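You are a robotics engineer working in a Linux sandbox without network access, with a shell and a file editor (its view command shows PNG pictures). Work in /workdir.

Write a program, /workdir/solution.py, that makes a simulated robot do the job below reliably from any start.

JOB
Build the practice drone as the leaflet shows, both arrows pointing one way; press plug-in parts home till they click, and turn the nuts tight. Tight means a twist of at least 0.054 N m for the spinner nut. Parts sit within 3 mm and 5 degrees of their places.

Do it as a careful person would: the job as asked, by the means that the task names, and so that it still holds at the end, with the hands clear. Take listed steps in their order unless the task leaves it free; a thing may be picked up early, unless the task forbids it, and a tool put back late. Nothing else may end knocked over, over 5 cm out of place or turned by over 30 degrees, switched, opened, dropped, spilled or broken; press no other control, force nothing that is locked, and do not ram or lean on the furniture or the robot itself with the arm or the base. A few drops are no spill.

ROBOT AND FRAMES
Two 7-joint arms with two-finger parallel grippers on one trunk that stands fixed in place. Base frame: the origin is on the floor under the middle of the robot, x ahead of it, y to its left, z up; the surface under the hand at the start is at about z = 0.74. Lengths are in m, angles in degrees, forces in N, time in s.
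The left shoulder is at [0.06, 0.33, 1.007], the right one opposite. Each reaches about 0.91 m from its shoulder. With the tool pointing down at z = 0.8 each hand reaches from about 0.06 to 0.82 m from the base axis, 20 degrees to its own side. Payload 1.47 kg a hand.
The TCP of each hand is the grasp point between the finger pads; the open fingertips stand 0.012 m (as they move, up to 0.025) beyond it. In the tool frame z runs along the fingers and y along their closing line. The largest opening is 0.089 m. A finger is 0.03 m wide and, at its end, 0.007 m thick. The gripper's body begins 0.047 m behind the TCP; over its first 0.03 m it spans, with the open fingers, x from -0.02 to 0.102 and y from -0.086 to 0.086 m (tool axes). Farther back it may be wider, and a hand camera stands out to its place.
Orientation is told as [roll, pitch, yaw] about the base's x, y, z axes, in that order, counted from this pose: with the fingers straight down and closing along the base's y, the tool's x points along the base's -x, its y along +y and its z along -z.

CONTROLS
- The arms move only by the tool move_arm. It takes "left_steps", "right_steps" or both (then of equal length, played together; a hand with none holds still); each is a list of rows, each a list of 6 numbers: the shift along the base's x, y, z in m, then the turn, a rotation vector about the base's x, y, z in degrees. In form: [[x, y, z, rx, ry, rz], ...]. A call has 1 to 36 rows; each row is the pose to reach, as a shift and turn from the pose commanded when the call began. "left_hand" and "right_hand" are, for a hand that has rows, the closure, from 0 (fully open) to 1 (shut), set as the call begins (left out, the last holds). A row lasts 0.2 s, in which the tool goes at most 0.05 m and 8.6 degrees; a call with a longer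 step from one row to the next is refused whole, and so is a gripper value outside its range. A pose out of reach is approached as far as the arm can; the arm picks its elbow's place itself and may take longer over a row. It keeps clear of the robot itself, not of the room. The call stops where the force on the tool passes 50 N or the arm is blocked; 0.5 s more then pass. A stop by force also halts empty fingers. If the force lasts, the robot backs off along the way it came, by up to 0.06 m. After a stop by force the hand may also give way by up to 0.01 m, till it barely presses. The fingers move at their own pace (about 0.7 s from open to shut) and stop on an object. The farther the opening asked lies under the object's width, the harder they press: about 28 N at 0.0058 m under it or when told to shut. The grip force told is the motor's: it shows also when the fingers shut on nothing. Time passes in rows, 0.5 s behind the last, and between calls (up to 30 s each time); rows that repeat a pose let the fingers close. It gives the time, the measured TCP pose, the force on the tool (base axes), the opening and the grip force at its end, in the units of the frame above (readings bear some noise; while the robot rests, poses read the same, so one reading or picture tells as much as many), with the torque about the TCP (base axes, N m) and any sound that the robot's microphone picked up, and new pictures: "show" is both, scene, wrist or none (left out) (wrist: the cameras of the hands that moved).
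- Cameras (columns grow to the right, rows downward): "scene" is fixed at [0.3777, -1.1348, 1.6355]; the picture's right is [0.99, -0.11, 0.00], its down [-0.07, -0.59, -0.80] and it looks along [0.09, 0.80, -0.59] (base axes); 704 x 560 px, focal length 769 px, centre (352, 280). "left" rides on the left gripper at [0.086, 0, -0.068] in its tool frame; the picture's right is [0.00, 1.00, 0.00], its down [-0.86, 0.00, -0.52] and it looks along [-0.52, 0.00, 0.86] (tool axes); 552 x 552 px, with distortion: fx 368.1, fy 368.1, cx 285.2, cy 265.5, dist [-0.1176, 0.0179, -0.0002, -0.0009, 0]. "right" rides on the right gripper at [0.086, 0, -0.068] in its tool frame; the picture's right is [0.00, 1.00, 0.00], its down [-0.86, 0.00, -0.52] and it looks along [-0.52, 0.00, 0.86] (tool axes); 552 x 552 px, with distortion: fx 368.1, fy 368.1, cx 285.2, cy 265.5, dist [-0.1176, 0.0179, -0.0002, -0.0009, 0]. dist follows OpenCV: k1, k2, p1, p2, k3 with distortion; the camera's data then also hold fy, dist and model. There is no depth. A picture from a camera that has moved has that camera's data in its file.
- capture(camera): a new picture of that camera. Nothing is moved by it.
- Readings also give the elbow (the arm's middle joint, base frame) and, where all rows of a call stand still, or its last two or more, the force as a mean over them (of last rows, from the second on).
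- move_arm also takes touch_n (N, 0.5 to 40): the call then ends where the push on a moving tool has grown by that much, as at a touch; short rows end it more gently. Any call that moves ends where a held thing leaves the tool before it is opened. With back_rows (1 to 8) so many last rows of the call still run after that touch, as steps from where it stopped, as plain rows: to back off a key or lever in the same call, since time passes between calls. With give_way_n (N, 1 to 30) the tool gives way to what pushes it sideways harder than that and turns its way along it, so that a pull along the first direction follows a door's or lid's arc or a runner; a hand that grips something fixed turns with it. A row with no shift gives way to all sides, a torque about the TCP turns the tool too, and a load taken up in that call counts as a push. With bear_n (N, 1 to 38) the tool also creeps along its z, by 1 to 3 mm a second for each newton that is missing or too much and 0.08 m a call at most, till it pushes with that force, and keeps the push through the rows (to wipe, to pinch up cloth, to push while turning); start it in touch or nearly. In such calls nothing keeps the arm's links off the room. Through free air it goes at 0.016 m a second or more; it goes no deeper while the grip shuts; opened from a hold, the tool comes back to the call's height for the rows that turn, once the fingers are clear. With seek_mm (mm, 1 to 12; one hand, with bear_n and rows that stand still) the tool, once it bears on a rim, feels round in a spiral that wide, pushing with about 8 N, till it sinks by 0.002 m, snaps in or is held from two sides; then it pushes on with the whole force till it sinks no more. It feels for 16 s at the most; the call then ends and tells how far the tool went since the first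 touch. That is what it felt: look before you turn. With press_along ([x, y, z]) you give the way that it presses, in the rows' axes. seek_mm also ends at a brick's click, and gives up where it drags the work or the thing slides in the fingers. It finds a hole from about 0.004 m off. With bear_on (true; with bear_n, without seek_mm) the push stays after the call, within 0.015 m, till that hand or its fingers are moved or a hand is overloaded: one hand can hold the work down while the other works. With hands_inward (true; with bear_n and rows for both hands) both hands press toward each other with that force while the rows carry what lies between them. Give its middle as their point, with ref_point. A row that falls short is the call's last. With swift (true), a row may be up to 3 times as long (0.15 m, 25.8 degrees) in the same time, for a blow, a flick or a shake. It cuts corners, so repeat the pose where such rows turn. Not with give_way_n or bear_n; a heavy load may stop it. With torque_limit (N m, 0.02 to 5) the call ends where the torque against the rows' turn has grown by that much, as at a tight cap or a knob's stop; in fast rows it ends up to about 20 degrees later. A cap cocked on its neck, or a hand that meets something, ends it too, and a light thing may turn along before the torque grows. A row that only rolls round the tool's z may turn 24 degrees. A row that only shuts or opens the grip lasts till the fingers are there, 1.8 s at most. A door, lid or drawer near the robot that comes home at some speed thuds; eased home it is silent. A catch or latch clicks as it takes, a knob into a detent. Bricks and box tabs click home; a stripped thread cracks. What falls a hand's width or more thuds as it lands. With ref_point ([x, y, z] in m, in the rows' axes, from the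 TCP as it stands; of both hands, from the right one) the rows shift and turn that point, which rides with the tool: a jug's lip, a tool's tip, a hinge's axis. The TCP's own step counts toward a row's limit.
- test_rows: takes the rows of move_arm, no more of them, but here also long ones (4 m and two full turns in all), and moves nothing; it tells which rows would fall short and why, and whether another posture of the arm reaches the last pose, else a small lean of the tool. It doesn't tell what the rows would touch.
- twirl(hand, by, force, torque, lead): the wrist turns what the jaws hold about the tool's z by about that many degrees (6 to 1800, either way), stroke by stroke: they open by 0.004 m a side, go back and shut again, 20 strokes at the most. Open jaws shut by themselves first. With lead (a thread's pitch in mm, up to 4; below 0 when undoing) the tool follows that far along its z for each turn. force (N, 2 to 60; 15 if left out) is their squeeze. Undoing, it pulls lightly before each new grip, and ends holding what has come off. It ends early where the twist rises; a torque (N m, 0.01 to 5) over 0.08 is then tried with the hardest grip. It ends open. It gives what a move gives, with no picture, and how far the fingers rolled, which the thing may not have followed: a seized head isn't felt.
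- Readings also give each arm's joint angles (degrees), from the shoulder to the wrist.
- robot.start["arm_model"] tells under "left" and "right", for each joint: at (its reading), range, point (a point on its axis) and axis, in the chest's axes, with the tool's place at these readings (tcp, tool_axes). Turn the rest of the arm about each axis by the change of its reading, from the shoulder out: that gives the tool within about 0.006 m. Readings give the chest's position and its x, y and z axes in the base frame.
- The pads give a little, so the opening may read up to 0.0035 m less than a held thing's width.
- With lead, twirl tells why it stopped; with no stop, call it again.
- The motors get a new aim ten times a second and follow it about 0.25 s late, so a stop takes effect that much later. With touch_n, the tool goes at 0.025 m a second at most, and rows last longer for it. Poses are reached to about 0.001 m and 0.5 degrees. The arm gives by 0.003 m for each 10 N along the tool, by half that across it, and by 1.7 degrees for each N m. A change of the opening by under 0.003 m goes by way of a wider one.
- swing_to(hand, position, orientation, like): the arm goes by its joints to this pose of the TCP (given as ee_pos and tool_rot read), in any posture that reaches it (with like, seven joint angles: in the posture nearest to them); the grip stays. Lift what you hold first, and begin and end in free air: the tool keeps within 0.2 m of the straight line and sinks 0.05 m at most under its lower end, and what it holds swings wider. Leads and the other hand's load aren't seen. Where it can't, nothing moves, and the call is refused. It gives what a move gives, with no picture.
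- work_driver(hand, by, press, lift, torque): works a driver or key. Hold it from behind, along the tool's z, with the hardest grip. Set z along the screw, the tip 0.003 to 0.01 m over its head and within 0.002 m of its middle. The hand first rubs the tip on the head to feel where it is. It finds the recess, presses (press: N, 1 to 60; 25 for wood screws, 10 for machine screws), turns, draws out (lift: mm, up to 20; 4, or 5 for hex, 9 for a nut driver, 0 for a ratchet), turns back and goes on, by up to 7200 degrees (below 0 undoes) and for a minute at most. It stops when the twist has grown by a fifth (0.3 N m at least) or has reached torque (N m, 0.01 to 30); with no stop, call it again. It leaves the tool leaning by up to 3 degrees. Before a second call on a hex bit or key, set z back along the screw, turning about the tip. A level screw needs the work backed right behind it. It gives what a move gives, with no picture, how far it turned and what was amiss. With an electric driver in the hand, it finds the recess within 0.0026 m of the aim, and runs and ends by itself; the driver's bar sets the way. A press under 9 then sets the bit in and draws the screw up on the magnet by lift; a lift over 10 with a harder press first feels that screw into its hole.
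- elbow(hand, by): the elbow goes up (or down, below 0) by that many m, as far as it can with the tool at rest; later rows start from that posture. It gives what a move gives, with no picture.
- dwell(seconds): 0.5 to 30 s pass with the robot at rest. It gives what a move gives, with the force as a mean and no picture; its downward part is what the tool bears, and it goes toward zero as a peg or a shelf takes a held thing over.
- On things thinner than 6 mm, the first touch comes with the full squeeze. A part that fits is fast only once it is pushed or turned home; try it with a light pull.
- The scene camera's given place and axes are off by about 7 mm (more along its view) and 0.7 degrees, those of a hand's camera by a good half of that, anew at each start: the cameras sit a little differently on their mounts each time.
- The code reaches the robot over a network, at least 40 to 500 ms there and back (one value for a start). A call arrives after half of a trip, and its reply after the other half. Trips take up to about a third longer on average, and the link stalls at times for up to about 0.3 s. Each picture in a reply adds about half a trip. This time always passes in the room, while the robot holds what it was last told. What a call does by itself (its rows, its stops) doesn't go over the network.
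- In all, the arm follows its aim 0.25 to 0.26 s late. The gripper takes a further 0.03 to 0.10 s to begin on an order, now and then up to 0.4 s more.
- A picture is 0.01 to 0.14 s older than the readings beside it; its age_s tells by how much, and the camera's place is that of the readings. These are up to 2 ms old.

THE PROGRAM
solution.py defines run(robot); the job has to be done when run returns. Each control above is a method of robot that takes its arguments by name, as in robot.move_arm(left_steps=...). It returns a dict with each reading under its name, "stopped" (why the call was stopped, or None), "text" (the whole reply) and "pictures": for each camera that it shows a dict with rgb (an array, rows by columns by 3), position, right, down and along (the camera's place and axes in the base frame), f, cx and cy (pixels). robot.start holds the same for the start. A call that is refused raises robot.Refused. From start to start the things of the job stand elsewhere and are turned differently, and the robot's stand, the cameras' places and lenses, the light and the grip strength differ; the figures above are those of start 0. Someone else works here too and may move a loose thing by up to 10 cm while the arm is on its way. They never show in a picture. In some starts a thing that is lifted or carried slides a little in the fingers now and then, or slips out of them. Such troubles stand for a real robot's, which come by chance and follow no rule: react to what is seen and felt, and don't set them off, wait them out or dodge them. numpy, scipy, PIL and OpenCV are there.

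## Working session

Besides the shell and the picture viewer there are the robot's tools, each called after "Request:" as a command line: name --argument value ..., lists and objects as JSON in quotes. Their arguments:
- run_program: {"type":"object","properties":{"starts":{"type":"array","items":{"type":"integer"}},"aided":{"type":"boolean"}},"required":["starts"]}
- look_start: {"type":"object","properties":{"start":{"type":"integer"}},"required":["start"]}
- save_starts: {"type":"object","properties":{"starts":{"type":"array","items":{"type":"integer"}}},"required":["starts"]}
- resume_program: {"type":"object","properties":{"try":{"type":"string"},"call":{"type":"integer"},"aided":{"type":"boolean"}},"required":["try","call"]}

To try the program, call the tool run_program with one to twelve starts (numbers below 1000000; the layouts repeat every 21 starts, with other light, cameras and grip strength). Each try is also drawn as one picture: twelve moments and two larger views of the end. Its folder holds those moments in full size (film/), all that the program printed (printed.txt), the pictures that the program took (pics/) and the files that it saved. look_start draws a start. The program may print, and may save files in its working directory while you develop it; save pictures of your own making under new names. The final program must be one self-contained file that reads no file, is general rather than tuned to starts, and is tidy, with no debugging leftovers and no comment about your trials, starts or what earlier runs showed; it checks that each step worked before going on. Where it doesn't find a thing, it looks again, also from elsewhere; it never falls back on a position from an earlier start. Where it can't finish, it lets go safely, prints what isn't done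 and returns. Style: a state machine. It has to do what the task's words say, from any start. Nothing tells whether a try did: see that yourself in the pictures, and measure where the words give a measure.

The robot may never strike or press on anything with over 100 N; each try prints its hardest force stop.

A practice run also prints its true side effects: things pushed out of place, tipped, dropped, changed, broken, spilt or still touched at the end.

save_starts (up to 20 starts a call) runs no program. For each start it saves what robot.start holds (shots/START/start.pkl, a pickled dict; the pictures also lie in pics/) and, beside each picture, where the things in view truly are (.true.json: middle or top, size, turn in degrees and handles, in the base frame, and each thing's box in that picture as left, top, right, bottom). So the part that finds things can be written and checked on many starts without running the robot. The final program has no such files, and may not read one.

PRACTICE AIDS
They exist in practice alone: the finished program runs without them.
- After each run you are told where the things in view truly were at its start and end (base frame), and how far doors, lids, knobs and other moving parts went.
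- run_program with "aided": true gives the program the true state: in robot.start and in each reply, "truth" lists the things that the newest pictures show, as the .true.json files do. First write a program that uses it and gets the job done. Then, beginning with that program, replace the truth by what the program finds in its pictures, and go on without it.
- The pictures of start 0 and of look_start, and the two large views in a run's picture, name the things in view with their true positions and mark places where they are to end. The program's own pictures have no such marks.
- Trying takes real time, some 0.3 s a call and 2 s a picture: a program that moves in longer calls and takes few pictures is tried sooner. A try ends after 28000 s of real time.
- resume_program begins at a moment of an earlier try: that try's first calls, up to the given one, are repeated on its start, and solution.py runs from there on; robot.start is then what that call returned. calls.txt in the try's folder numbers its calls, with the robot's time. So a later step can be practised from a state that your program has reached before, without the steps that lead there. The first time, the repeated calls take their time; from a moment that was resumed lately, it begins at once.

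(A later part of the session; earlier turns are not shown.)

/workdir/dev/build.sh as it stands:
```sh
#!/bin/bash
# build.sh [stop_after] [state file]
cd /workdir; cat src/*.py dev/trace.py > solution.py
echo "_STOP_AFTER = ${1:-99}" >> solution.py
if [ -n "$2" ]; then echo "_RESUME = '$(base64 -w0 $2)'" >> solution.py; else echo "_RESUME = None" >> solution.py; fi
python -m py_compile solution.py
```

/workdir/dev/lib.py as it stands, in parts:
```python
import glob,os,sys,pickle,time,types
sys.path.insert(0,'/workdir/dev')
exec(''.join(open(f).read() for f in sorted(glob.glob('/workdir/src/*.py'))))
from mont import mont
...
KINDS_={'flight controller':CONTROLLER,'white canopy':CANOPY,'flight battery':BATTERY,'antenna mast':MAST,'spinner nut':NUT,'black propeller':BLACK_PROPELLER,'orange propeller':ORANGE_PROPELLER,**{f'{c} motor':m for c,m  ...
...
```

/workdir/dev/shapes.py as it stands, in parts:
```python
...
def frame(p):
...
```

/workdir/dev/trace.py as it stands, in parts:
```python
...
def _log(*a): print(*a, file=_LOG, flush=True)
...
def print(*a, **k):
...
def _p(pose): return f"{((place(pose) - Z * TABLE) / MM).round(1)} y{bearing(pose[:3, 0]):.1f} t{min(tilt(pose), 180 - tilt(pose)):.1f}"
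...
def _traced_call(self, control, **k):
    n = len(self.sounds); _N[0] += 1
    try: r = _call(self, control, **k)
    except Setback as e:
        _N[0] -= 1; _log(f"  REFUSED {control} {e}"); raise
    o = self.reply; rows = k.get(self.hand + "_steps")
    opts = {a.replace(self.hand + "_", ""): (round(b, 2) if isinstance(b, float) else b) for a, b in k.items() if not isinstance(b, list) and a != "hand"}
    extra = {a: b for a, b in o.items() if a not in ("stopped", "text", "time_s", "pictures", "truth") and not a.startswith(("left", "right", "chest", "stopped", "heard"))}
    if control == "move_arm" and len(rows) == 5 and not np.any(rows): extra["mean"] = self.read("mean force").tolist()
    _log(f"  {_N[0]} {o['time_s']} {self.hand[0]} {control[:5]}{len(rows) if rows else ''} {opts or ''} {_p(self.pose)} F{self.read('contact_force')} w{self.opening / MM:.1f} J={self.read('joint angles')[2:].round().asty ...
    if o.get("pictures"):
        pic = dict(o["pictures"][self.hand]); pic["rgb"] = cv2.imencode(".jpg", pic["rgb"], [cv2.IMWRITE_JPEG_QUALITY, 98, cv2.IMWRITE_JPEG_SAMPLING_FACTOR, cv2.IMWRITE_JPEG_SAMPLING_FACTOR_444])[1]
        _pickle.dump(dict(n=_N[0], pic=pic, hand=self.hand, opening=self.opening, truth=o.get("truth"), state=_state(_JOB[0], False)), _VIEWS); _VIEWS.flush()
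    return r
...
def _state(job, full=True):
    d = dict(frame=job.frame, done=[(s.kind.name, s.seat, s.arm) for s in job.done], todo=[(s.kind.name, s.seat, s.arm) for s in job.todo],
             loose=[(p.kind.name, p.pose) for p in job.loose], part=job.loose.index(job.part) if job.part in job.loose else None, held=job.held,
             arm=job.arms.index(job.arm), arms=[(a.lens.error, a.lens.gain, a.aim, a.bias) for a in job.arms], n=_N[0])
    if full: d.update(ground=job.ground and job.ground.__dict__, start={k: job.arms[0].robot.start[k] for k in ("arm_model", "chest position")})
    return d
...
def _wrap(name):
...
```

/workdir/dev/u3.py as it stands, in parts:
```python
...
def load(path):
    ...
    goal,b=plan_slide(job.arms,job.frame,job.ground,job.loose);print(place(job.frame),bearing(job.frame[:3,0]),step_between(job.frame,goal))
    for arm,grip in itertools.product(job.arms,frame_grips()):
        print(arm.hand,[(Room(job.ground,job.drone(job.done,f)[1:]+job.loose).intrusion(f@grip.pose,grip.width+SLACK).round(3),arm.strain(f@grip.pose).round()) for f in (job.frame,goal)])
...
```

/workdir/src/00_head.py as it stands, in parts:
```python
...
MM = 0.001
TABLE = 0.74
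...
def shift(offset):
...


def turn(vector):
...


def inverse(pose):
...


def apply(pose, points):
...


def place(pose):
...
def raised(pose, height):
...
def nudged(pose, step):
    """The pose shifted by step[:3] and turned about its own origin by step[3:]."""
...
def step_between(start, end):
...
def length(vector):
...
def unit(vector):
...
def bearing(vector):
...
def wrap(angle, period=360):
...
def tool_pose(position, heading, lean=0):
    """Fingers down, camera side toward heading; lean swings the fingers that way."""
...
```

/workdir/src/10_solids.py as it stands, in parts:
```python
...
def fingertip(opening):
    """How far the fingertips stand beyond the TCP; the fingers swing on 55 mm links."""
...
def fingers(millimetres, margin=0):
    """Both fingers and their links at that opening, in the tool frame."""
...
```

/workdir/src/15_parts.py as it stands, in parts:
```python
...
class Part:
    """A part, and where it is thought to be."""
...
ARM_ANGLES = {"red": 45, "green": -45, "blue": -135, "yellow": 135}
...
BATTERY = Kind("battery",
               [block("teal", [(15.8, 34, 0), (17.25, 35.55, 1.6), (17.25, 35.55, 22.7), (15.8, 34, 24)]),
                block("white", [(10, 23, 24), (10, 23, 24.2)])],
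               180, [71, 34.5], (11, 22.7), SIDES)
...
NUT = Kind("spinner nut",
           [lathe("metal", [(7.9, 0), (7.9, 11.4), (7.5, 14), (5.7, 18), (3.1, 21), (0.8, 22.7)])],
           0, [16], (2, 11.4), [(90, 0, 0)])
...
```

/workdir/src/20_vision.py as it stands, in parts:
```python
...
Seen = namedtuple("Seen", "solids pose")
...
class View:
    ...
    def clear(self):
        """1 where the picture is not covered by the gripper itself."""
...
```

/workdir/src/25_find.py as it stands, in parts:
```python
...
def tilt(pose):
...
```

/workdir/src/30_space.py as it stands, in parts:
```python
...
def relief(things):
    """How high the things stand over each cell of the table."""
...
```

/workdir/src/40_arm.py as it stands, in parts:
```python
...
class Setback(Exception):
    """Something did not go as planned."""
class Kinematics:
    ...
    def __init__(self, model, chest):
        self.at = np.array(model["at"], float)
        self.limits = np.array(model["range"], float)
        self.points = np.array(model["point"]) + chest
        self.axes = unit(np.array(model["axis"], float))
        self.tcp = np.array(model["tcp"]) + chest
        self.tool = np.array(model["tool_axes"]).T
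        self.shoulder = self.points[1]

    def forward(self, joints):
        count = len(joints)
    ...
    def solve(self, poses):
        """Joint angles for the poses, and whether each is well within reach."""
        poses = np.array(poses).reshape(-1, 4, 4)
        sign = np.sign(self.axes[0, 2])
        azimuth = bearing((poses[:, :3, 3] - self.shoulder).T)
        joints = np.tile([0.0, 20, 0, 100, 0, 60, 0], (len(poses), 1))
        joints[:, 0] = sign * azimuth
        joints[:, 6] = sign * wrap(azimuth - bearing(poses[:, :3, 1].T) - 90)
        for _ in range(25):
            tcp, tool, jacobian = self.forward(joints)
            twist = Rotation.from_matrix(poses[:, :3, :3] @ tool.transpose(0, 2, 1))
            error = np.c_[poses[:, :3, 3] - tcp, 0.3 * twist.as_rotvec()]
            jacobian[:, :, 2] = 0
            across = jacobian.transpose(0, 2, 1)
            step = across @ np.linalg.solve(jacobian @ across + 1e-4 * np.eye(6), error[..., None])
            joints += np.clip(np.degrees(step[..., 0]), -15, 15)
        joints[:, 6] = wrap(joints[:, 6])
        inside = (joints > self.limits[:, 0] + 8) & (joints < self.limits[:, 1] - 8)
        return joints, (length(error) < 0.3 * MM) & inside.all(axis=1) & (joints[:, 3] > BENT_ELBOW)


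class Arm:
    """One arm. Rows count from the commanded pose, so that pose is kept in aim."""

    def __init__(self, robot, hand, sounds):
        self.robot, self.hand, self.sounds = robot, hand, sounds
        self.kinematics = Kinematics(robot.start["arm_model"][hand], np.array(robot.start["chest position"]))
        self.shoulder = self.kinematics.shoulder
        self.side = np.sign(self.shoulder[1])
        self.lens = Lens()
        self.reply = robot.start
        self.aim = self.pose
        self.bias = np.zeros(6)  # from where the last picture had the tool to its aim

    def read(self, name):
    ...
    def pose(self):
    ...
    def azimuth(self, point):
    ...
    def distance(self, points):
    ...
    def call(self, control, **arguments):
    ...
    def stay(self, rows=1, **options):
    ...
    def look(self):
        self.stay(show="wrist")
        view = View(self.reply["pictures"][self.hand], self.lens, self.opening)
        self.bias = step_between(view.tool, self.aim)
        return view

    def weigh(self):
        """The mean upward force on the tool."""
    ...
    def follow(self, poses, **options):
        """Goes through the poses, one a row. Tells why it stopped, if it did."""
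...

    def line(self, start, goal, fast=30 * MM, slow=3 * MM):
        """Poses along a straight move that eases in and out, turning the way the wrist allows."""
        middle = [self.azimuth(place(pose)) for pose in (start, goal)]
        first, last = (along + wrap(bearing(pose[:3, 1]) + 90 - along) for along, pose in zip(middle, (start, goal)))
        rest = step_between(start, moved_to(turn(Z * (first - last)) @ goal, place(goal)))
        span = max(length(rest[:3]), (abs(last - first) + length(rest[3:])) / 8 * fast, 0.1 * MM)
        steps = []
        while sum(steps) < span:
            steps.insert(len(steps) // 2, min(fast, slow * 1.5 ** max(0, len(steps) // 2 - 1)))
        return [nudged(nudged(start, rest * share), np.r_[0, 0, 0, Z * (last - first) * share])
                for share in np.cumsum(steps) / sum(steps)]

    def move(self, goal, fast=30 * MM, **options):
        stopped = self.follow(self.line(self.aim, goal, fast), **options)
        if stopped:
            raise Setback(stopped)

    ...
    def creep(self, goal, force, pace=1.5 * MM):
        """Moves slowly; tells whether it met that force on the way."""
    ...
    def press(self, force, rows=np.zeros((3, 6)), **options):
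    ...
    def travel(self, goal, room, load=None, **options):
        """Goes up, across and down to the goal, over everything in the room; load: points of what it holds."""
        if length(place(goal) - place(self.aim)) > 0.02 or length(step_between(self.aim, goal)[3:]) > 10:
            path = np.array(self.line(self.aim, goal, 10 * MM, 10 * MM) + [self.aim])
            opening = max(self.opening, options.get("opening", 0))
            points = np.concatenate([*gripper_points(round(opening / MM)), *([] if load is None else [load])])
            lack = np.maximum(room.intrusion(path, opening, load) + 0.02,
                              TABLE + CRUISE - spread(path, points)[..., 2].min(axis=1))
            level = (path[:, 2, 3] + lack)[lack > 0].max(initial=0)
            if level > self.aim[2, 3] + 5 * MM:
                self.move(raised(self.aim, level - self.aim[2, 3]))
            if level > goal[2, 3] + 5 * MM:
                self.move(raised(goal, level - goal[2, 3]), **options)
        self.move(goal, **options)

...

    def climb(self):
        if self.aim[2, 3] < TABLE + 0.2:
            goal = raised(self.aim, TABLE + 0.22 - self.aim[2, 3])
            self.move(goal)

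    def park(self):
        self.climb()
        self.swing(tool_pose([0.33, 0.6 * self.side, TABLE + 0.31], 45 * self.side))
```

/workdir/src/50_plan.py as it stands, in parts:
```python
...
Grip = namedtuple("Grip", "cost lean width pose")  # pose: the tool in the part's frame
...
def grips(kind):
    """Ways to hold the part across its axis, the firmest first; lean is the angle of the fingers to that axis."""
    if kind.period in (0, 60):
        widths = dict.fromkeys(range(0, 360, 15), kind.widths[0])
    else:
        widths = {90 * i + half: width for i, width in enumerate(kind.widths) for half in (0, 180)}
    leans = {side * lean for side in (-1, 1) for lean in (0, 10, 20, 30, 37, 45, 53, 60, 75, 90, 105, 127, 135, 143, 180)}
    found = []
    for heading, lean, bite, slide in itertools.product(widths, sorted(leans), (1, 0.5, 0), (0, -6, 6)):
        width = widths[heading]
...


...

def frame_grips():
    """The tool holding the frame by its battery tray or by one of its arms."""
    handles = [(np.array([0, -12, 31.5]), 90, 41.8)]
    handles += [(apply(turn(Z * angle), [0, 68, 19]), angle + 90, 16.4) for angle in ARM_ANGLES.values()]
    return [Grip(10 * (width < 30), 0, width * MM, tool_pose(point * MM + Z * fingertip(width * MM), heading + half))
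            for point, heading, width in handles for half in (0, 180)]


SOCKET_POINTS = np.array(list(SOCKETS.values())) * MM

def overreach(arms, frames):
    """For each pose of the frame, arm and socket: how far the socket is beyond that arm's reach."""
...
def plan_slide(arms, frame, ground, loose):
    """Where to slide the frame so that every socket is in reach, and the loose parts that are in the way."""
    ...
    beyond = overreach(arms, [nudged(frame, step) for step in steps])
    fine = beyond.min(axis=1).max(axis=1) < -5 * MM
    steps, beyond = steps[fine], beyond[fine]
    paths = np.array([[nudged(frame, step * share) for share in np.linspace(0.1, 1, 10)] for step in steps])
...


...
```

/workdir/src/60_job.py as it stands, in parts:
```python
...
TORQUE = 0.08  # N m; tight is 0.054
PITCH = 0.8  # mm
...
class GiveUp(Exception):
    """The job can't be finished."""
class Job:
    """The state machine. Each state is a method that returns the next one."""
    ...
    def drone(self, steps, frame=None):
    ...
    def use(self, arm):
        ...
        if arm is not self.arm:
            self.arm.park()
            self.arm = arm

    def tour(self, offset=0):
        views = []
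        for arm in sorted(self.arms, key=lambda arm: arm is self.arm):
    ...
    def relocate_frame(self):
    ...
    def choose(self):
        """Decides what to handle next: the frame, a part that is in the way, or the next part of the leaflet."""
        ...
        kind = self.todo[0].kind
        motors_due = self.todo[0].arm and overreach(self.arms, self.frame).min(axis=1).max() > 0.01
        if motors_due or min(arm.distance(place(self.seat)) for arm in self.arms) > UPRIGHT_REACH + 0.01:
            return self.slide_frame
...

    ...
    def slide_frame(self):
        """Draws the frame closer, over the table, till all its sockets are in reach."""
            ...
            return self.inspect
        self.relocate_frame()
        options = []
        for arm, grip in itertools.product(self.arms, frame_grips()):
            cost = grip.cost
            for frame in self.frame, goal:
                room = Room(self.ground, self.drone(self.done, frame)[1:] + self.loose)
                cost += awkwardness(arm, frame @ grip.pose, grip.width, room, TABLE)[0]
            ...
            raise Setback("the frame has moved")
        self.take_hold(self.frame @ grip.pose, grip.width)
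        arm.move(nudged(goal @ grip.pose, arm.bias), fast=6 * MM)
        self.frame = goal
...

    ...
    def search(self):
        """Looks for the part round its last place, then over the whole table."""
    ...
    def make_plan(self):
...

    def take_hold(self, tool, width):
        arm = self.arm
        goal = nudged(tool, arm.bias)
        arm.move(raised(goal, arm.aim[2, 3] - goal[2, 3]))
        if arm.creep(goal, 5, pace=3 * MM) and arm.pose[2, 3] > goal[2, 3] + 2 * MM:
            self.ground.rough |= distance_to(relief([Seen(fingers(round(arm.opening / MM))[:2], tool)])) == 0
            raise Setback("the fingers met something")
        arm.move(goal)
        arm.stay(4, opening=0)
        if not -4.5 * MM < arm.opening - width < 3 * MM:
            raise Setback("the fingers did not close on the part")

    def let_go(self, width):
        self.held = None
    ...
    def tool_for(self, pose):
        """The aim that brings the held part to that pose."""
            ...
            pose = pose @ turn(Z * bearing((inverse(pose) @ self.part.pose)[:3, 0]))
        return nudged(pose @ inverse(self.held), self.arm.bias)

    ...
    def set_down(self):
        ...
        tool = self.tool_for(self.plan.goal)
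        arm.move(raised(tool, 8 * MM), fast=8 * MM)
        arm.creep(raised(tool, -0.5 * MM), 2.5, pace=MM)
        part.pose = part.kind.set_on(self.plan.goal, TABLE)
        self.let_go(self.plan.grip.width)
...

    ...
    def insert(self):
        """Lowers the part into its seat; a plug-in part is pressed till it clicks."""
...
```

```bash
cd /workdir && cat > dev/ed.py <<'EOF'
import glob
def sub(a,b,n=1):
    fs=[f for f in glob.glob('/workdir/src/*.py')+['/workdir/dev/trace.py'] if a in open(f).read()]
    assert sum(open(f).read().count(a) for f in fs)==n,(a,[(f,open(f).read().count(a)) for f in fs])
    for f in fs:
        s=open(f).read();open(f,'w').write(s.replace(a,b))
def redef(name,text,where=None):
    import re
    fs=[f for f in glob.glob('/workdir/src/*.py') if re.search(rf'^ *(def|class) {name}[(:]',open(f).read(),re.M) and (where is None or where in f)];assert len(fs)==1,(name,fs)
    L=open(fs[0]).read().split('\n');ids=[i for i,l in enumerate(L) if re.match(rf' *(def|class) {name}[(:]',l)];assert len(ids)==1,(name,ids)
    i=ids[0];ind=len(L[i])-len(L[i].lstrip());j=i+1
    while j<len(L) and (not L[j].strip() or len(L[j])-len(L[j].lstrip())>ind): j+=1
    if text:
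        while not L[j-1].strip(): j-=1
    L[i:j]=text.strip('\n').split('\n') if text else []
    open(fs[0],'w').write('\n'.join(L))
EOF
python - <<'EOF'
import sys;sys.path.insert(0,'/workdir/dev')
from ed import *
sub("        self.bias = np.zeros(6)  # from where the last picture had the tool to its aim\n","")
sub('''    """One arm. Rows count from the commanded pose, so that pose is kept in aim."""''','''    """One arm. Rows count from the last command; aim is where that command leaves the tool."""''')
sub("        self.bias = step_between(view.tool, self.aim)\n","        self.aim = view.tool\n")
sub("arm.move(nudged(goal @ grip.pose, arm.bias), fast=6 * MM)","arm.move(goal @ grip.pose, fast=6 * MM)")
sub("return nudged(pose @ inverse(self.held), self.arm.bias)","return pose @ inverse(self.held)")
sub("a.aim, a.bias) for","a.aim, None) for")
sub("{_p(self.pose)} F","{_p(self.pose)} F")
redef('take_hold','''
    def take_hold(self, tool, width):
        arm = self.arm
        arm.move(raised(tool, arm.aim[2, 3] - tool[2, 3]))
        if arm.creep(tool, 5, pace=3 * MM):
            if arm.pose[2, 3] > tool[2, 3] + 2 * MM:
                self.ground.rough |= relief([Seen(fingers(round(arm.opening / MM))[:2], tool)]) > 0
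                raise Setback("the fingers met something")
            arm.move(tool)
        arm.stay(4, opening=0)
        if not -4.5 * MM < arm.opening - width < 3 * MM:
            raise Setback("the fingers did not close on the part")
''')
sub('''        middle = [self.azimuth(place(pose)) for pose in (start, goal)]
        first, last = (along + wrap(bearing(pose[:3, 1]) + 90 - along) for along, pose in zip(middle, (start, goal)))
''','''        start = self.aim
        near = self.azimuth(place(start)) - self.kinematics.sense * self.read("joint angles")[6], self.azimuth(place(goal))
        first, last = (about + wrap(bearing(pose[:3, 1]) + 90 - about) for about, pose in zip(near, (start, goal)))
''')
sub("def line(self, start, goal,","def line(self, goal,")
sub("self.line(self.aim, goal","self.line(goal",3)
sub('''        self.shoulder = self.points[1]
''','''        self.shoulder = self.points[1]
        self.sense = np.sign(self.axes[0, 2])
''')
sub("        sign = np.sign(self.axes[0, 2])\n","")
sub("= sign * ","= self.sense * ",2)
sub('''            if level > self.aim[2, 3] + 5 * MM:
''','''            if abs(self.read("joint angles")[2]) > 60:
                self.call("elbow", hand=self.hand, by=0.2)
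            if level > self.aim[2, 3] + 5 * MM:
''')
redef('climb','''
    def climb(self):
        """Goes up to where a swing is safe, drawing in if the arm is stretched."""
        inward = unit((self.shoulder - place(self.aim)) * [1, 1, 0]) * max(self.distance(place(self.aim)) - 0.66, 0)
        if self.aim[2, 3] < TABLE + 0.2:
            self.follow(self.line(shift(inward) @ raised(self.aim, TABLE + 0.22 - self.aim[2, 3])))
''')
sub("(0, 10, 20, 30, 37,","(0, 10, 20, 25, 30, 37,")
sub("(0, -6, 6)):","(0, -6, 6, -10, 10)):")
redef('frame_grips','''
def frame_grips():
    """The tool holding the frame by its battery tray or by one of its arms."""
    handles = [(np.array([0, y, 31.5]), 90, 41.8) for y in (-12, -45)]
    handles += [(apply(turn(Z * angle), [0, out, 19]), angle + 90, 16.4) for angle in ARM_ANGLES.values() for out in (72, 113)]
    return [Grip(0.2 * length(point) + abs(lean), abs(lean), width * MM,
                 tool_pose(point * MM, heading + half, lean) @ shift(-Z * fingertip(width * MM)))
            for point, heading, width in handles for half in (0, 180) for lean in (0, -15, 15)]
''')
sub("self.drone(self.done, frame)[1:] + self.loose)","self.drone([step for step in self.done if step.kind is not BATTERY], frame)[1:] + self.loose)")
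sub('''        motors_due = self.todo[0].arm and overreach(self.arms, self.frame).min(axis=1).max() > 0.01
''','''        spare = 8 * MM if any(step.arm for step in self.done) else 0
        motors_due = self.todo[0].arm and overreach(self.arms, self.frame).min(axis=1).max() > spare
''')
sub("< -5 * MM\n    steps, beyond","< -8 * MM\n    steps, beyond")
sub('''        self.relocate_frame()
        return self.choose

    def put_back''','''        arm.park()
        self.relocate_frame()
        return self.choose

    def put_back''')
sub('''        arm.move(raised(tool, 8 * MM), fast=8 * MM)
        arm.creep(raised(tool, -0.5 * MM), 2.5, pace=MM)
''','''        if not arm.creep(raised(tool, 6 * MM), 2.5, pace=4 * MM):
            arm.creep(raised(tool, -0.5 * MM), 2.5, pace=MM)
''')
EOF
cat > dev/x1.py <<'EOF'

def _screw(self):
    arm = self.arm; mode = (sum(s.kind is NUT for s in self.done) + int(abs(self.frame[0, 0]) * 40)) % 4
    def tr(tag):
        arm.look(); p = place(arm.pose)
        ts = [t for t in arm.reply["truth"] if length(np.array(t["centre"][:2]) - p[:2]) < .02 or "frame" in t["name"]]
        _log("   TRUTH", tag, [(t["name"][-5:], t["centre"], t["yaw"], t["tilt"]) for t in ts])
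    def latched(): return self.sounds[-1:] != ["pop"]
    def relatch():
        arm.stay(4, opening=0); z = arm.pose[2, 3]
        for a in (0, 2, 1.5, 1.5, 1.5, 1.5):
            if latched(): break
            if a: arm.move(nudged(arm.aim, np.r_[0, 0, 0, 0, 0, a]))
            back = arm.aim
            arm.creep(raised(back, -6 * MM), 7, pace=MM)
            tr("relatch")
            arm.move(raised(back, .5 * MM), fast=MM); arm.weigh()
    def twirl(by, force):
        stopped = arm.call("twirl", hand=arm.hand, by=by, force=force, torque=TORQUE, lead=PITCH); arm.aim = arm.pose; tr("twirl"); return stopped or ""
    _log("MODE", mode)
    tool = self.tool_for(self.plan.goal)
    self.sounds.clear()
    arm.move(raised(tool, 13 * MM), fast=4 * MM); tr("over"); _log("   err", step_between(arm.aim, raised(tool, 13 * MM))[:3] / MM)
    arm.move(raised(tool, 10 * MM), fast=MM)
    if mode == 1:
        arm.stay(5, opening=arm.opening - .7 * MM); _log("   grip", arm.read("gripper_force"))
    arm.creep(raised(tool, (6.3 if mode in (0, 3) else 3.5) * MM), 3, pace=.7 * MM); tr("on"); _log("   err", step_between(arm.aim, tool)[:3] / MM)
    if arm.pose[2, 3] > tool[2, 3] + 7.3 * MM:
        arm.press(8, seek_mm=2); tr("seek")
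    self.held = None
    if mode in (0, 3):
        arm.stay(4, opening=.024); tr("released"); arm.move(raised(arm.aim, -1.5 * MM))
    first = list(self.sounds)
    twirl(180, {0: 6, 1: 6}.get(mode, 20))
    second = list(self.sounds)
    if not latched(): relatch()
    third = list(self.sounds)
    for _ in range(8):
        if "twist" in twirl(900, 10 if mode < 2 else 20): break
    fourth = list(self.sounds)
    if not latched(): relatch()
    fifth = list(self.sounds)
    stopped = twirl(180, 20)
    print("mode", mode, *["".join(x[0] for x in l) or "-" for l in (first, second, third, fourth, fifth, self.sounds)], stopped[4:10])
    self.let_go(NUT.widths[0])
    return self.check
Job.screw = _screw; _wrap("screw")
EOF
cat > dev/dry.py <<'EOF'
from u3 import *
def jobof(k):
    if os.path.exists(k): return load(k)
    job=load('runs/015_start31/state_0088.pkz')
    job.frame=pickle.load(open(f'tmp/cal_{k}.pkl','rb'))[0];job.ground.__dict__.update(pickle.load(open(f'tmp/ground_{k}.pkl','rb')))
    job.loose=[Part(KINDS_[n],p) for n,p in pickle.load(open(f'tmp/parts_{k}.pkl','rb'))];return job
if __name__=='__main__':
  for k in sys.argv[1:]:
    job=jobof(k);t0=time.time();out=f'== {k} frame {place(job.frame)[:2].round(2)}:'
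    for it in range(40):
        if not job.todo: break
        st=job.choose().__name__
        if st=='slide_frame':
            goal,b=plan_slide(job.arms,job.frame,job.ground,job.loose)
            if not b:
                s=step_between(job.frame,goal);out+=f' SLIDE{(s[:2]*1e3).round()}{s[5]:.0f}'
                job.relocate_frame=lambda:None
                def use(a): raise GiveUp(a.hand)
                job.use=use
                try: job.slide_frame()
                except Exception as e: out+=f'({e})'
                job.frame=goal;continue
            job.slide_frame()
        if not job.part: out+=' MISSING';job.done.append(job.todo.pop(0));continue
        p=job.make_plan();nm=job.part.kind.name.split();nm=nm[0][0]+nm[-1][:3]
        if not p: out+=f' {nm}:NOPLAN({place(job.part.pose).round(2)} {job.errand})';job.loose.remove(job.part);continue
        if job.direct: out+=f' {nm}:{p.arm.hand[0]}{p.grip.lean or ""}'+(f'(c{p.cost:.0f})' if p.cost>25 else '');job.loose.remove(job.part);job.done.append(job.todo.pop(0));job.relays=0
        else: out+=f' {nm}:{job.errand.upper()}-{p.arm.hand[0]}{p.grip.lean or ""}{place(p.goal)[:2].round(2)}t{tilt(p.goal):.0f}';job.part.pose=p.goal if tilt(p.goal)>30 else shift(np.r_[place(p.goal)[:2],TABLE])@turn(Z*bearing(p.goal[:3,0]));job.relays+=1
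    print(out,f'{time.time()-t0:.0f}s',flush=True)
EOF
export OMP_NUM_THREADS=1; (python dev/dry.py 21 22 23 24 25 26 27 28 > tmp/a.txt 2>&1 & python dev/dry.py 29 30 31 32 33 34 35 > tmp/b.txt 2>&1; wait); cat tmp/a.txt tmp/b.txt
```

```text
== 21 frame [0.55 0.03]: fcon:r ccan:r bbat:r rmot:l10 gmot:l bmot:l ymot:l amas:r bpro:l10(c29) bpro:l opro:l opro:l snut:r snut:r snut:r snut:FIT-l10[ 0.39 -0.01]t0 snut:l 14s
== 22 frame [0.61 0.17]: fcon:l ccan:r10(c34) bbat:l SLIDE[-105. -120.]0(left) rmot:l gmot:l bmot:l ymot:l amas:r bpro:l bpro:l opro:l opro:l snut:l snut:r snut:r snut:r 13s
== 23 frame [0.71 0.1 ]: fcon:ASIDE-l[0.62 0.29]t0 SLIDE[-135.  -60.]-10(left) fcon:l ccan:r bbat:r rmot:l gmot:r bmot:l ymot:l amas:r bpro:l25(c42) bpro:l10(c34) opro:l20(c40) opro:l(c25) snut:l snut:r snut:r snut:r 15s
== 24 frame [ 0.66 -0.02]: SLIDE[-90.  15.]0(left) fcon:r ccan:r bbat:r rmot:l gmot:l10 bmot:l ymot:l amas:r bpro:l snut:ASIDE-l[ 0.51 -0.19]t0 bpro:l opro:l30(c62) opro:l snut:FIT-r[ 0.57 -0.12]t0 snut:l snut:r snut:l snut:l 15s
== 25 frame [0.63 0.04]: fcon:l ccan:r bbat:r SLIDE[-90.  30.]0(left) rmot:l gmot:l bmot:l ymot:l amas:l bpro:l bpro:l opro:l opro:l snut:l snut:l snut:l snut:r 14s
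== 26 frame [0.6  0.15]: fcon:r ccan:r bbat:r10(c26) SLIDE[-90. -15.]-10(left) rmot:l gmot:l bmot:r ymot:l amas:l bpro:l bpro:l opro:l opro:l snut:r snut:r snut:l snut:l 13s
== 27 frame [ 0.53 -0.03]: fcon:l ccan:r bbat:r rmot:r gmot:l bmot:l10 ymot:l amas:r bpro:l bpro:l10(c31) opro:l opro:l snut:l snut:r snut:r snut:FIT-r10[ 0.74 -0.37]t0 snut:r 11s
== 28 frame [0.62 0.09]: fcon:l10 ccan:r10 bbat:r10(c28) SLIDE[-60. -15.]0(left) rmot:l gmot:l bmot:l ymot:l amas:r bpro:l snut:ASIDE-l10[ 0.56 -0.03]t0 bpro:l opro:l(c26) opro:l snut:l snut:r snut:r snut:r 13s
== 29 frame [0.56 0.1 ]: fcon:r ccan:r bbat:FIT-r20[ 0.72 -0.16]t0 bbat:r SLIDE[-30. -30.]-10(left) rmot:l gmot:l bmot:l ymot:r amas:r bpro:l bpro:l opro:l opro:l snut:l snut:r snut:r snut:r 17s
== 30 frame [0.66 0.1 ]: fcon:r30(c45) ccan:r20(c34) bbat:r snut:ASIDE-r10[ 0.68 -0.25]t0 SLIDE[-90. -75.]0(left) rmot:l gmot:l10 bmot:l ymot:l amas:r bpro:l bpro:l opro:l20(c40) opro:l snut:FIT-r[0.57 0.12]t0 snut:l snut:r snut:r snut:r 17s
== 31 frame [0.58 0.19]: fcon:l ccan:l bbat:l10 rmot:FIT-l53[0.5  0.56]t0 rmot:l gmot:l bmot:l ymot:l amas:l bpro:l bpro:l opro:l opro:l snut:l snut:l snut:FIT-r[ 0.58 -0.11]t0 snut:l snut:r 13s
== 32 frame [0.71 0.1 ]: fcon:l ccan:r10 bmot:ASIDE-l[0.5  0.18]t0 SLIDE[-120.   60.]40(left) bbat:r10(c26) rmot:l gmot:l bmot:l ymot:l amas:r20 bpro:l bpro:l opro:l opro:l snut:r snut:r snut:l snut:l 17s
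== 33 frame [0.54 0.  ]: fcon:l ccan:r bbat:r rmot:l gmot:r bmot:l ymot:l amas:l bpro:l bpro:l opro:l10(c32) opro:l snut:l snut:r snut:r snut:r 13s
== 34 frame [0.54 0.01]: fcon:r10 ccan:r bbat:r SLIDE[-15.  60.]-20(left) rmot:l gmot:l bmot:l ymot:l amas:r(c26) bpro:l bpro:l opro:l opro:l snut:r snut:r snut:r snut:FIT-r20[ 0.59 -0.09]t0 snut:l 10s
== 35 frame [0.49 0.01]: fcon:l ccan:r bbat:r20(c37) rmot:l gmot:r bmot:l snut:NOPLAN([ 0.52 -0.26  0.75] aside) ymot:l amas:r bpro:l bpro:l opro:l opro:l snut:FIT-r37[ 0.51 -0.53]t15 snut:r snut:r snut:l MISSING 11s
```

```bash
cd /workdir && dev/build.sh && cat dev/x1.py >> solution.py
```

```text
(no output)
```

Request:
run_program --starts '[22,23,24,30,32,36,37,38]' --aided true

```text
start 22: the program ran to its end; ended at 2048 s after 728 calls; force stops 0; side effects: none; picture: runs/017_start22/film.png
truly, at the start (base frame, m): practice drone frame middle [0.615, 0.173, 0.761], turned -128.0 degrees; black propeller middle [0.575, 0.578, 0.761], turned 18.0 degrees; orange propeller middle [0.609, 0.476, 0.761], turned 18.0 degrees; black propeller middle [0.592, 0.527, 0.761], turned 18.0 degrees; orange propeller middle [0.626, 0.425, 0.761], turned 18.0 degrees; red motor middle [0.533, 0.65, 0.763], turned 71.0 degrees; green motor middle [0.366, 0.51, 0.763], turned -134.0 degrees; blue motor middle [0.406, 0.294, 0.763], turned -143.0 degrees; yellow motor middle [0.474, 0.381, 0.763], turned -74.0 degrees; spinner nut middle [0.672, -0.144, 0.751], turned -83.0 degrees; spinner nut middle [0.37, -0.203, 0.759], turned 108.0 degrees; spinner nut middle [0.718, -0.364, 0.751], turned 74.0 degrees; spinner nut middle [0.575, -0.317, 0.751], turned -26.0 degrees; flight controller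 middle [0.397, 0.02, 0.749], turned -35.0 degrees; white canopy middle [0.622, -0.252, 0.753], turned 11.0 degrees; flight battery middle [0.593, -0.107, 0.752], turned -151.0 degrees
truly, at the end (base frame, m): practice drone frame middle [0.51, 0.052, 0.761], turned -126.0 degrees; black propeller middle [0.659, 0.074, 0.806], turned 50.0 degrees; orange propeller middle [0.488, 0.2, 0.806], turned -121.0 degrees; black propeller middle [0.362, 0.029, 0.806], turned -132.0 degrees; orange propeller middle [0.533, -0.096, 0.805], turned -101.0 degrees; red motor middle [0.658, 0.074, 0.795], turned -7.0 degrees; green motor middle [0.533, -0.096, 0.794], turned 172.0 degrees; blue motor middle [0.362, 0.029, 0.795], turned 172.0 degrees; yellow motor middle [0.487, 0.2, 0.795], turned 53.0 degrees; spinner nut middle [0.487, 0.2, 0.822], turned 126.0 degrees; spinner nut middle [0.658, 0.074, 0.822], turned 141.0 degrees; spinner nut middle [0.533, -0.096, 0.821], turned 86.0 degrees; spinner nut middle [0.362, 0.029, 0.822], turned 33.0 degrees; white canopy middle [0.548, 0.024, 0.783], turned 54.0 degrees; flight battery middle [0.486, 0.07, 0.782], turned -127.0 degrees; antenna mast middle [0.441, 0.103, 0.802], turned -120.0 degrees
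mode 3 - p p p p p twist 
mode 0 ps psp psps pspsp pspsps pspsps twist 
mode 1 - - - p p p twist 
mode 2 - - - p p p 
The drone is built.
done 16/16 sim 2047.9 real 2773

start 23: the program ran to its end; ended at 2323 s after 923 calls; force stops 0; side effects: none; picture: runs/017_start23/film.png
truly, at the start (base frame, m): practice drone frame middle [0.714, 0.104, 0.761], turned -84.0 degrees; black propeller middle [0.809, 0.543, 0.761], turned -24.0 degrees; orange propeller middle [0.765, 0.444, 0.761], turned -24.0 degrees; black propeller middle [0.787, 0.494, 0.761], turned -24.0 degrees; orange propeller middle [0.743, 0.395, 0.761], turned -24.0 degrees; red motor middle [0.77, 0.287, 0.763], turned 67.0 degrees; green motor middle [0.491, 0.211, 0.763], turned -175.0 degrees; blue motor middle [0.487, 0.278, 0.763], turned 38.0 degrees; yellow motor middle [0.608, 0.574, 0.763], turned -42.0 degrees; spinner nut middle [0.632, -0.09, 0.751], turned -153.0 degrees; spinner nut middle [0.737, -0.221, 0.751], turned -67.0 degrees; spinner nut middle [0.562, -0.072, 0.751], turned 129.0 degrees; spinner nut middle [0.742, -0.117, 0.751], turned -121.0 degrees; flight controller middle [0.497, 0.036, 0.749], turned -61.0 degrees; white canopy middle [0.526, -0.409, 0.753], turned -6.0 degrees; flight battery middle [0.69, -0.402, 0.752], turned 113.0 degrees
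truly, at the end (base frame, m): practice drone frame middle [0.577, 0.044, 0.761], turned -93.0 degrees; black propeller middle [0.689, 0.145, 0.806], turned -101.0 degrees; orange propeller middle [0.477, 0.156, 0.806], turned -97.0 degrees; black propeller middle [0.466, -0.055, 0.805], turned -94.0 degrees; orange propeller middle [0.678, -0.067, 0.806], turned -94.0 degrees; red motor middle [0.689, 0.144, 0.795], turned 26.0 degrees; green motor middle [0.677, -0.067, 0.795], turned -94.0 degrees; blue motor middle [0.466, -0.055, 0.794], turned 26.0 degrees; yellow motor middle [0.478, 0.156, 0.795], turned -95.0 degrees; spinner nut middle [0.689, 0.144, 0.822], turned -168.0 degrees; spinner nut middle [0.677, -0.067, 0.822], turned -49.0 degrees; spinner nut middle [0.478, 0.156, 0.822], turned 124.0 degrees; spinner nut middle [0.526, -0.094, 0.748], turned 163.0 degrees; white canopy middle [0.624, 0.042, 0.783], turned 87.0 degrees; flight battery middle [0.548, 0.046, 0.783], turned 86.0 degrees; antenna mast middle [0.491, 0.049, 0.802], turned -104.0 degrees
Trying again: the green motor has slipped out
Trying again: the green motor has moved
mode 2 - - - p p p twist 
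mode 3 - p p p p p twist 
mode 0 - - - - - - jaws a
Trying again: the fingers met something
mode 1 - p p p p p twist 
The drone is built.
done 16/16 sim 2322.7 real 2749

start 24: the program ran to its end; ended at 1461 s after 620 calls; force stops 0; side effects: none; picture: runs/017_start24/film.png
truly, at the start (base frame, m): practice drone frame middle [0.665, -0.019, 0.761], turned -98.0 degrees; black propeller middle [0.721, 0.326, 0.761], turned -27.0 degrees; orange propeller middle [0.673, 0.229, 0.761], turned -27.0 degrees; black propeller middle [0.697, 0.277, 0.761], turned -27.0 degrees; orange propeller middle [0.649, 0.181, 0.761], turned -27.0 degrees; red motor middle [0.407, 0.252, 0.763], turned -31.0 degrees; green motor middle [0.545, 0.294, 0.763], turned 86.0 degrees; blue motor middle [0.427, 0.398, 0.763], turned -55.0 degrees; yellow motor middle [0.715, 0.489, 0.763], turned 134.0 degrees; spinner nut middle [0.707, -0.191, 0.751], turned 43.0 degrees; spinner nut middle [0.445, -0.155, 0.751], turned -4.0 degrees; spinner nut middle [0.398, -0.295, 0.751], turned 53.0 degrees; spinner nut middle [0.438, -0.529, 0.751], turned 104.0 degrees; flight controller middle [0.667, -0.374, 0.749], turned -54.0 degrees; white canopy middle [0.606, -0.222, 0.753], turned -106.0 degrees; flight battery middle [0.752, -0.248, 0.752], turned -97.0 degrees
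truly, at the end (base frame, m): practice drone frame middle [0.575, -0.005, 0.761], turned -98.0 degrees; black propeller middle [0.694, 0.087, 0.805], turned -98.0 degrees; orange propeller middle [0.673, 0.229, 0.761], turned -27.0 degrees; black propeller middle [0.456, -0.096, 0.805], turned -98.0 degrees; orange propeller middle [0.675, 0.184, 0.755], turned -46.0 degrees; red motor middle [0.694, 0.086, 0.794], turned -157.0 degrees; green motor middle [0.666, -0.124, 0.794], turned -37.0 degrees; blue motor middle [0.456, -0.096, 0.794], turned -97.0 degrees; yellow motor middle [0.484, 0.114, 0.794], turned 82.0 degrees; spinner nut middle [0.707, -0.191, 0.751], turned 43.0 degrees; spinner nut middle [0.508, -0.188, 0.751], turned -4.0 degrees; spinner nut middle [0.398, -0.295, 0.751], turned 53.0 degrees; spinner nut middle [0.438, -0.529, 0.751], turned 104.0 degrees; white canopy middle [0.621, -0.011, 0.783], turned -97.0 degrees; flight battery middle [0.545, -0.001, 0.782], turned -98.0 degrees; antenna mast middle [0.49, 0.006, 0.802], turned -166.0 degrees
Trying again: the battery has moved
Trying again: the battery has moved
Trying again: stopped in row 13 (left hand): the held thing left the tool; the commanded pose is now the measured one
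Trying again: the red motor has moved
Trying again: there is no way to move the orange propeller
Trying again: there is no way to move the orange propeller
Trying again: there is no way to move the orange propeller
Trying again: there is no way to move the orange propeller
Trying again: there is no way to move the orange propeller
Trying again: there is no way to move the orange propeller
Trying again: there is no way to move the orange propeller
Trying again: there is no way to move the orange propeller
Stopped: there is no way to move the orange propeller. Not done: orange propeller on the green arm, orange propeller on the yellow arm, spinner nut on the red arm, spinner nut on the green arm, spinner nut on the blue arm, spinner nut on the yellow arm.
done 10/16 sim 1461.2 real 1407

start 30: the program ran to its end; ended at 2395 s after 868 calls; force stops 0; side effects: none; picture: runs/017_start30/film.png
truly, at the start (base frame, m): practice drone frame middle [0.66, 0.1, 0.761], turned -90.0 degrees; black propeller middle [0.712, 0.487, 0.761], turned -10.0 degrees; orange propeller middle [0.692, 0.381, 0.761], turned -10.0 degrees; black propeller middle [0.702, 0.434, 0.761], turned -10.0 degrees; orange propeller middle [0.682, 0.328, 0.761], turned -10.0 degrees; red motor middle [0.495, 0.217, 0.771], turned 174.0 degrees; green motor middle [0.607, 0.615, 0.763], turned 173.0 degrees; blue motor middle [0.539, 0.552, 0.763], turned 86.0 degrees; yellow motor middle [0.598, 0.261, 0.763], turned 67.0 degrees; spinner nut middle [0.746, -0.075, 0.751], turned 84.0 degrees; spinner nut middle [0.665, -0.384, 0.751], turned -159.0 degrees; spinner nut middle [0.694, -0.19, 0.751], turned 87.0 degrees; spinner nut middle [0.594, -0.076, 0.751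], turned 112.0 degrees; flight controller middle [0.813, -0.188, 0.749], turned -19.0 degrees; white canopy middle [0.769, -0.271, 0.753], turned 9.0 degrees; flight battery middle [0.737, -0.37, 0.752], turned -33.0 degrees
truly, at the end (base frame, m): practice drone frame middle [0.569, 0.023, 0.761], turned -89.0 degrees; black propeller middle [0.673, 0.131, 0.806], turned -144.0 degrees; orange propeller middle [0.462, 0.127, 0.806], turned -100.0 degrees; black propeller middle [0.465, -0.084, 0.806], turned -91.0 degrees; orange propeller middle [0.676, -0.081, 0.806], turned 90.0 degrees; red motor middle [0.674, 0.13, 0.795], turned 154.0 degrees; green motor middle [0.677, -0.082, 0.795], turned 91.0 degrees; blue motor middle [0.465, -0.084, 0.795], turned 31.0 degrees; yellow motor middle [0.462, 0.127, 0.795], turned 30.0 degrees; spinner nut middle [0.677, -0.082, 0.822], turned 90.0 degrees; spinner nut middle [0.465, -0.084, 0.822], turned -123.0 degrees; spinner nut middle [0.462, 0.127, 0.822], turned -40.0 degrees; spinner nut middle [0.674, 0.13, 0.822], turned 75.0 degrees; white canopy middle [0.616, 0.024, 0.783], turned -89.0 degrees; flight battery middle [0.539, 0.022, 0.783], turned -90.0 degrees; antenna mast middle [0.483, 0.022, 0.802], turned -117.0 degrees
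Trying again: the canopy has shifted in the fingers
mode 0 - p p p p p twist 
mode 1 - p p p p p twist 
mode 2 - p p p p p twist 
mode 3 - p ps psp psp psp twist 
The drone is built.
done 16/16 sim 2395.3 real 3115

start 32: the program ran to its end; ended at 1381 s after 560 calls; force stops 0; side effects: none; picture: runs/017_start32/film.png
truly, at the start (base frame, m): practice drone frame middle [0.71, 0.1, 0.761], turned 130.0 degrees; black propeller middle [0.7, 0.507, 0.761], turned 17.0 degrees; orange propeller middle [0.731, 0.404, 0.761], turned 17.0 degrees; black propeller middle [0.716, 0.455, 0.761], turned 17.0 degrees; orange propeller middle [0.747, 0.352, 0.761], turned 17.0 degrees; red motor middle [0.602, 0.37, 0.763], turned 38.0 degrees; green motor middle [0.58, 0.593, 0.763], turned 97.0 degrees; blue motor middle [0.505, 0.087, 0.763], turned -82.0 degrees; yellow motor middle [0.455, 0.368, 0.763], turned 150.0 degrees; spinner nut middle [0.559, -0.372, 0.751], turned 46.0 degrees; spinner nut middle [0.501, -0.384, 0.751], turned 23.0 degrees; spinner nut middle [0.502, 0.022, 0.751], turned 9.0 degrees; spinner nut middle [0.464, -0.052, 0.751], turned -108.0 degrees; flight controller middle [0.514, -0.22, 0.757], turned -139.0 degrees; white canopy middle [0.676, -0.238, 0.753], turned -136.0 degrees; flight battery middle [0.757, -0.145, 0.752], turned -179.0 degrees
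truly, at the end (base frame, m): practice drone frame middle [0.591, 0.158, 0.761], turned 168.0 degrees; black propeller middle [0.509, 0.283, 0.805], turned -12.0 degrees; orange propeller middle [0.716, 0.24, 0.805], turned -11.0 degrees; black propeller middle [0.673, 0.032, 0.806], turned -15.0 degrees; orange propeller middle [0.466, 0.076, 0.805], turned -12.0 degrees; red motor middle [0.672, 0.032, 0.795], turned -15.0 degrees; green motor middle [0.465, 0.076, 0.794], turned 48.0 degrees; blue motor middle [0.509, 0.284, 0.794], turned -72.0 degrees; yellow motor middle [0.716, 0.24, 0.794], turned 108.0 degrees; spinner nut middle [0.559, -0.372, 0.751], turned 46.0 degrees; spinner nut middle [0.672, 0.032, 0.822], turned 74.0 degrees; spinner nut middle [0.502, 0.022, 0.751], turned 9.0 degrees; spinner nut middle [0.464, -0.052, 0.751], turned -108.0 degrees; white canopy middle [0.581, 0.112, 0.783], turned -12.0 degrees; flight battery middle [0.597, 0.187, 0.782], turned 167.0 degrees; antenna mast middle [0.609, 0.242, 0.802], turned -22.0 degrees
mode 3 - p p p p p twist 
Trying again: the arm fell short
Trying again: the arm fell short
Trying again: the arm fell short
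Trying again: the arm fell short
Trying again: the arm fell short
Trying again: the arm fell short
Trying again: the arm fell short
Trying again: the arm fell short
Stopped: the arm fell short. Not done: spinner nut on the red arm, spinner nut on the green arm, spinner nut on the blue arm, spinner nut on the yellow arm.
done 12/16 sim 1380.6 real 1656

start 36: the program ran to its end; ended at 2838 s after 1060 calls; force stops 0; side effects: none; picture: runs/017_start36/film.png
truly, at the start (base frame, m): practice drone frame middle [0.64, 0.04, 0.761], turned 16.0 degrees; black propeller middle [0.679, 0.429, 0.761], turned 31.0 degrees; orange propeller middle [0.735, 0.336, 0.761], turned 31.0 degrees; black propeller middle [0.707, 0.382, 0.761], turned 31.0 degrees; orange propeller middle [0.763, 0.29, 0.761], turned 31.0 degrees; red motor middle [0.408, 0.462, 0.763], turned -34.0 degrees; green motor middle [0.571, 0.274, 0.763], turned 124.0 degrees; blue motor middle [0.426, 0.091, 0.763], turned 53.0 degrees; yellow motor middle [0.59, 0.602, 0.763], turned 114.0 degrees; spinner nut middle [0.593, -0.431, 0.751], turned 5.0 degrees; spinner nut middle [0.416, 0.039, 0.751], turned -21.0 degrees; spinner nut middle [0.535, -0.43, 0.751], turned 124.0 degrees; spinner nut middle [0.413, -0.133, 0.751], turned -34.0 degrees; flight controller middle [0.469, -0.198, 0.757], turned 146.0 degrees; white canopy middle [0.841, -0.248, 0.753], turned -153.0 degrees; flight battery middle [0.706, -0.257, 0.752], turned -49.0 degrees
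truly, at the end (base frame, m): practice drone frame middle [0.577, 0.0, 0.761], turned -3.0 degrees; black propeller middle [0.476, 0.111, 0.806], turned -179.0 degrees; orange propeller middle [0.689, 0.1, 0.805], turned -142.0 degrees; black propeller middle [0.677, -0.111, 0.806], turned -10.0 degrees; orange propeller middle [0.465, -0.1, 0.806], turned -8.0 degrees; red motor middle [0.476, 0.111, 0.795], turned 117.0 degrees; green motor middle [0.688, 0.1, 0.794], turned 120.0 degrees; blue motor middle [0.677, -0.111, 0.795], turned -2.0 degrees; yellow motor middle [0.465, -0.1, 0.795], turned 55.0 degrees; spinner nut middle [0.465, -0.1, 0.822], turned -13.0 degrees; spinner nut middle [0.476, 0.111, 0.822], turned 170.0 degrees; spinner nut middle [0.677, -0.111, 0.822], turned 150.0 degrees; spinner nut middle [0.693, 0.322, 0.748], turned 56.0 degrees; white canopy middle [0.579, 0.047, 0.783], turned 177.0 degrees; flight battery middle [0.575, -0.03, 0.782], turned -3.0 degrees; antenna mast middle [0.572, -0.086, 0.802], turned 20.0 degrees
Trying again: stopped in row 9 (left hand): the held thing left the tool; the commanded pose is now the measured one
Trying again: the yellow motor has shifted in the fingers
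Trying again: the yellow motor has shifted in the fingers
Trying again: the yellow motor has shifted in the fingers
mode 3 - p p p p p 
mode 0 p p psps pspspsps pspspsps pspspsps 
Trying again: stopped in row 7 (right hand): the held thing left the tool; the commanded pose is now the measured one
Trying again: stopped in row 13 (right hand): the held thing left the tool; the commanded pose is now the measured one
mode 1 - p p p p p twist 
mode 2 - p p p p p twist 
The drone is built.
done 16/16 sim 2837.7 real 3455

start 37: the program ran to its end; ended at 2392 s after 842 calls; force stops 0; side effects: none; picture: runs/017_start37/film.png
truly, at the start (base frame, m): practice drone frame middle [0.559, 0.085, 0.761], turned 68.0 degrees; black propeller middle [0.668, 0.488, 0.761], turned -23.0 degrees; orange propeller middle [0.625, 0.388, 0.761], turned -23.0 degrees; black propeller middle [0.646, 0.438, 0.761], turned -23.0 degrees; orange propeller middle [0.603, 0.339, 0.761], turned -23.0 degrees; red motor middle [0.482, 0.355, 0.763], turned 14.0 degrees; green motor middle [0.342, 0.172, 0.763], turned 53.0 degrees; blue motor middle [0.37, 0.373, 0.763], turned 141.0 degrees; yellow motor middle [0.495, 0.42, 0.763], turned -141.0 degrees; spinner nut middle [0.367, 0.051, 0.751], turned -142.0 degrees; spinner nut middle [0.601, -0.106, 0.751], turned -21.0 degrees; spinner nut middle [0.461, -0.137, 0.751], turned -178.0 degrees; spinner nut middle [0.65, -0.147, 0.751], turned 68.0 degrees; flight controller middle [0.585, -0.166, 0.749], turned 159.0 degrees; white canopy middle [0.503, -0.477, 0.753], turned -69.0 degrees; flight battery middle [0.672, -0.339, 0.752], turned -179.0 degrees
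truly, at the end (base frame, m): practice drone frame middle [0.556, 0.089, 0.761], turned 68.0 degrees; black propeller middle [0.694, 0.147, 0.805], turned 61.0 degrees; orange propeller middle [0.498, 0.228, 0.806], turned -107.0 degrees; black propeller middle [0.404, 0.044, 0.792], turned -134.0 degrees; orange propeller middle [0.614, -0.049, 0.804], turned 63.0 degrees; red motor middle [0.413, 0.037, 0.792], turned -130.0 degrees; green motor middle [0.498, 0.228, 0.795], turned -113.0 degrees; blue motor middle [0.694, 0.147, 0.794], turned 128.0 degrees; yellow motor middle [0.614, -0.049, 0.794], turned 5.0 degrees; spinner nut middle [0.498, 0.228, 0.822], turned -162.0 degrees; spinner nut middle [0.56, 0.238, 0.751], turned 23.0 degrees; spinner nut middle [0.392, 0.054, 0.795], turned 61.0 degrees; spinner nut middle [0.614, -0.049, 0.82], turned -109.0 degrees; white canopy middle [0.512, 0.107, 0.783], turned -112.0 degrees; flight battery middle [0.583, 0.078, 0.782], turned -112.0 degrees; antenna mast middle [0.635, 0.057, 0.802], turned -10.0 degrees
mode 3 - p p p p p twist 
Trying again: the fingers met something
Trying again: the fingers met something
mode 0 - p p p p p 
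mode 1 t t t t t t jaws a
mode 2 p p p p p p twist 
The drone is built.
done 16/16 sim 2391.8 real 3131

start 38: the program ran to its end; ended at 2507 s after 852 calls; force stops 0; side effects: none; picture: runs/017_start38/film.png
truly, at the start (base frame, m): practice drone frame middle [0.647, -0.017, 0.761], turned 176.0 degrees; black propeller middle [0.616, 0.344, 0.761], turned 12.0 degrees; orange propeller middle [0.639, 0.239, 0.761], turned 12.0 degrees; black propeller middle [0.628, 0.291, 0.761], turned 12.0 degrees; orange propeller middle [0.65, 0.186, 0.761], turned 12.0 degrees; red motor middle [0.431, 0.428, 0.763], turned 61.0 degrees; green motor middle [0.613, 0.437, 0.763], turned 36.0 degrees; blue motor middle [0.472, 0.272, 0.772], turned -145.0 degrees; yellow motor middle [0.478, -0.007, 0.763], turned 154.0 degrees; spinner nut middle [0.557, -0.342, 0.759], turned -59.0 degrees; spinner nut middle [0.479, -0.13, 0.751], turned 18.0 degrees; spinner nut middle [0.456, -0.17, 0.751], turned -59.0 degrees; spinner nut middle [0.509, -0.569, 0.751], turned 141.0 degrees; flight controller middle [0.603, -0.387, 0.749], turned 138.0 degrees; white canopy middle [0.748, -0.487, 0.753], turned 94.0 degrees; flight battery middle [0.741, -0.374, 0.752], turned 146.0 degrees
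truly, at the end (base frame, m): practice drone frame middle [0.571, -0.03, 0.761], turned 176.0 degrees; orange propeller middle [0.685, 0.068, 0.804], turned -7.0 degrees; black propeller middle [0.668, -0.143, 0.806], turned -5.0 degrees; orange propeller middle [0.457, -0.126, 0.806], turned -2.0 degrees; red motor middle [0.668, -0.143, 0.795], turned 115.0 degrees; green motor middle [0.457, -0.127, 0.795], turned -3.0 degrees; yellow motor middle [0.684, 0.068, 0.794], turned 174.0 degrees; spinner nut middle [0.684, 0.068, 0.82], turned 2.0 degrees; spinner nut middle [0.668, -0.143, 0.822], turned -72.0 degrees; white canopy middle [0.567, -0.076, 0.783], turned 175.0 degrees; flight battery middle [0.573, 0.0, 0.782], turned 175.0 degrees; antenna mast middle [0.577, 0.056, 0.802], turned 51.0 degrees; small parts holder middle [0.524, -0.337, 0.75], turned -104.0 degrees
Trying again: the spinner nut has moved
mode 3 - p p p p p 
mode 0 - p p p p p twist 
mode 1 - p ps pspsp pspsps pspspsp as com
mode 2 p p p p p p twist 
The drone is built.
done 16/16 sim 2506.7 real 3399
```

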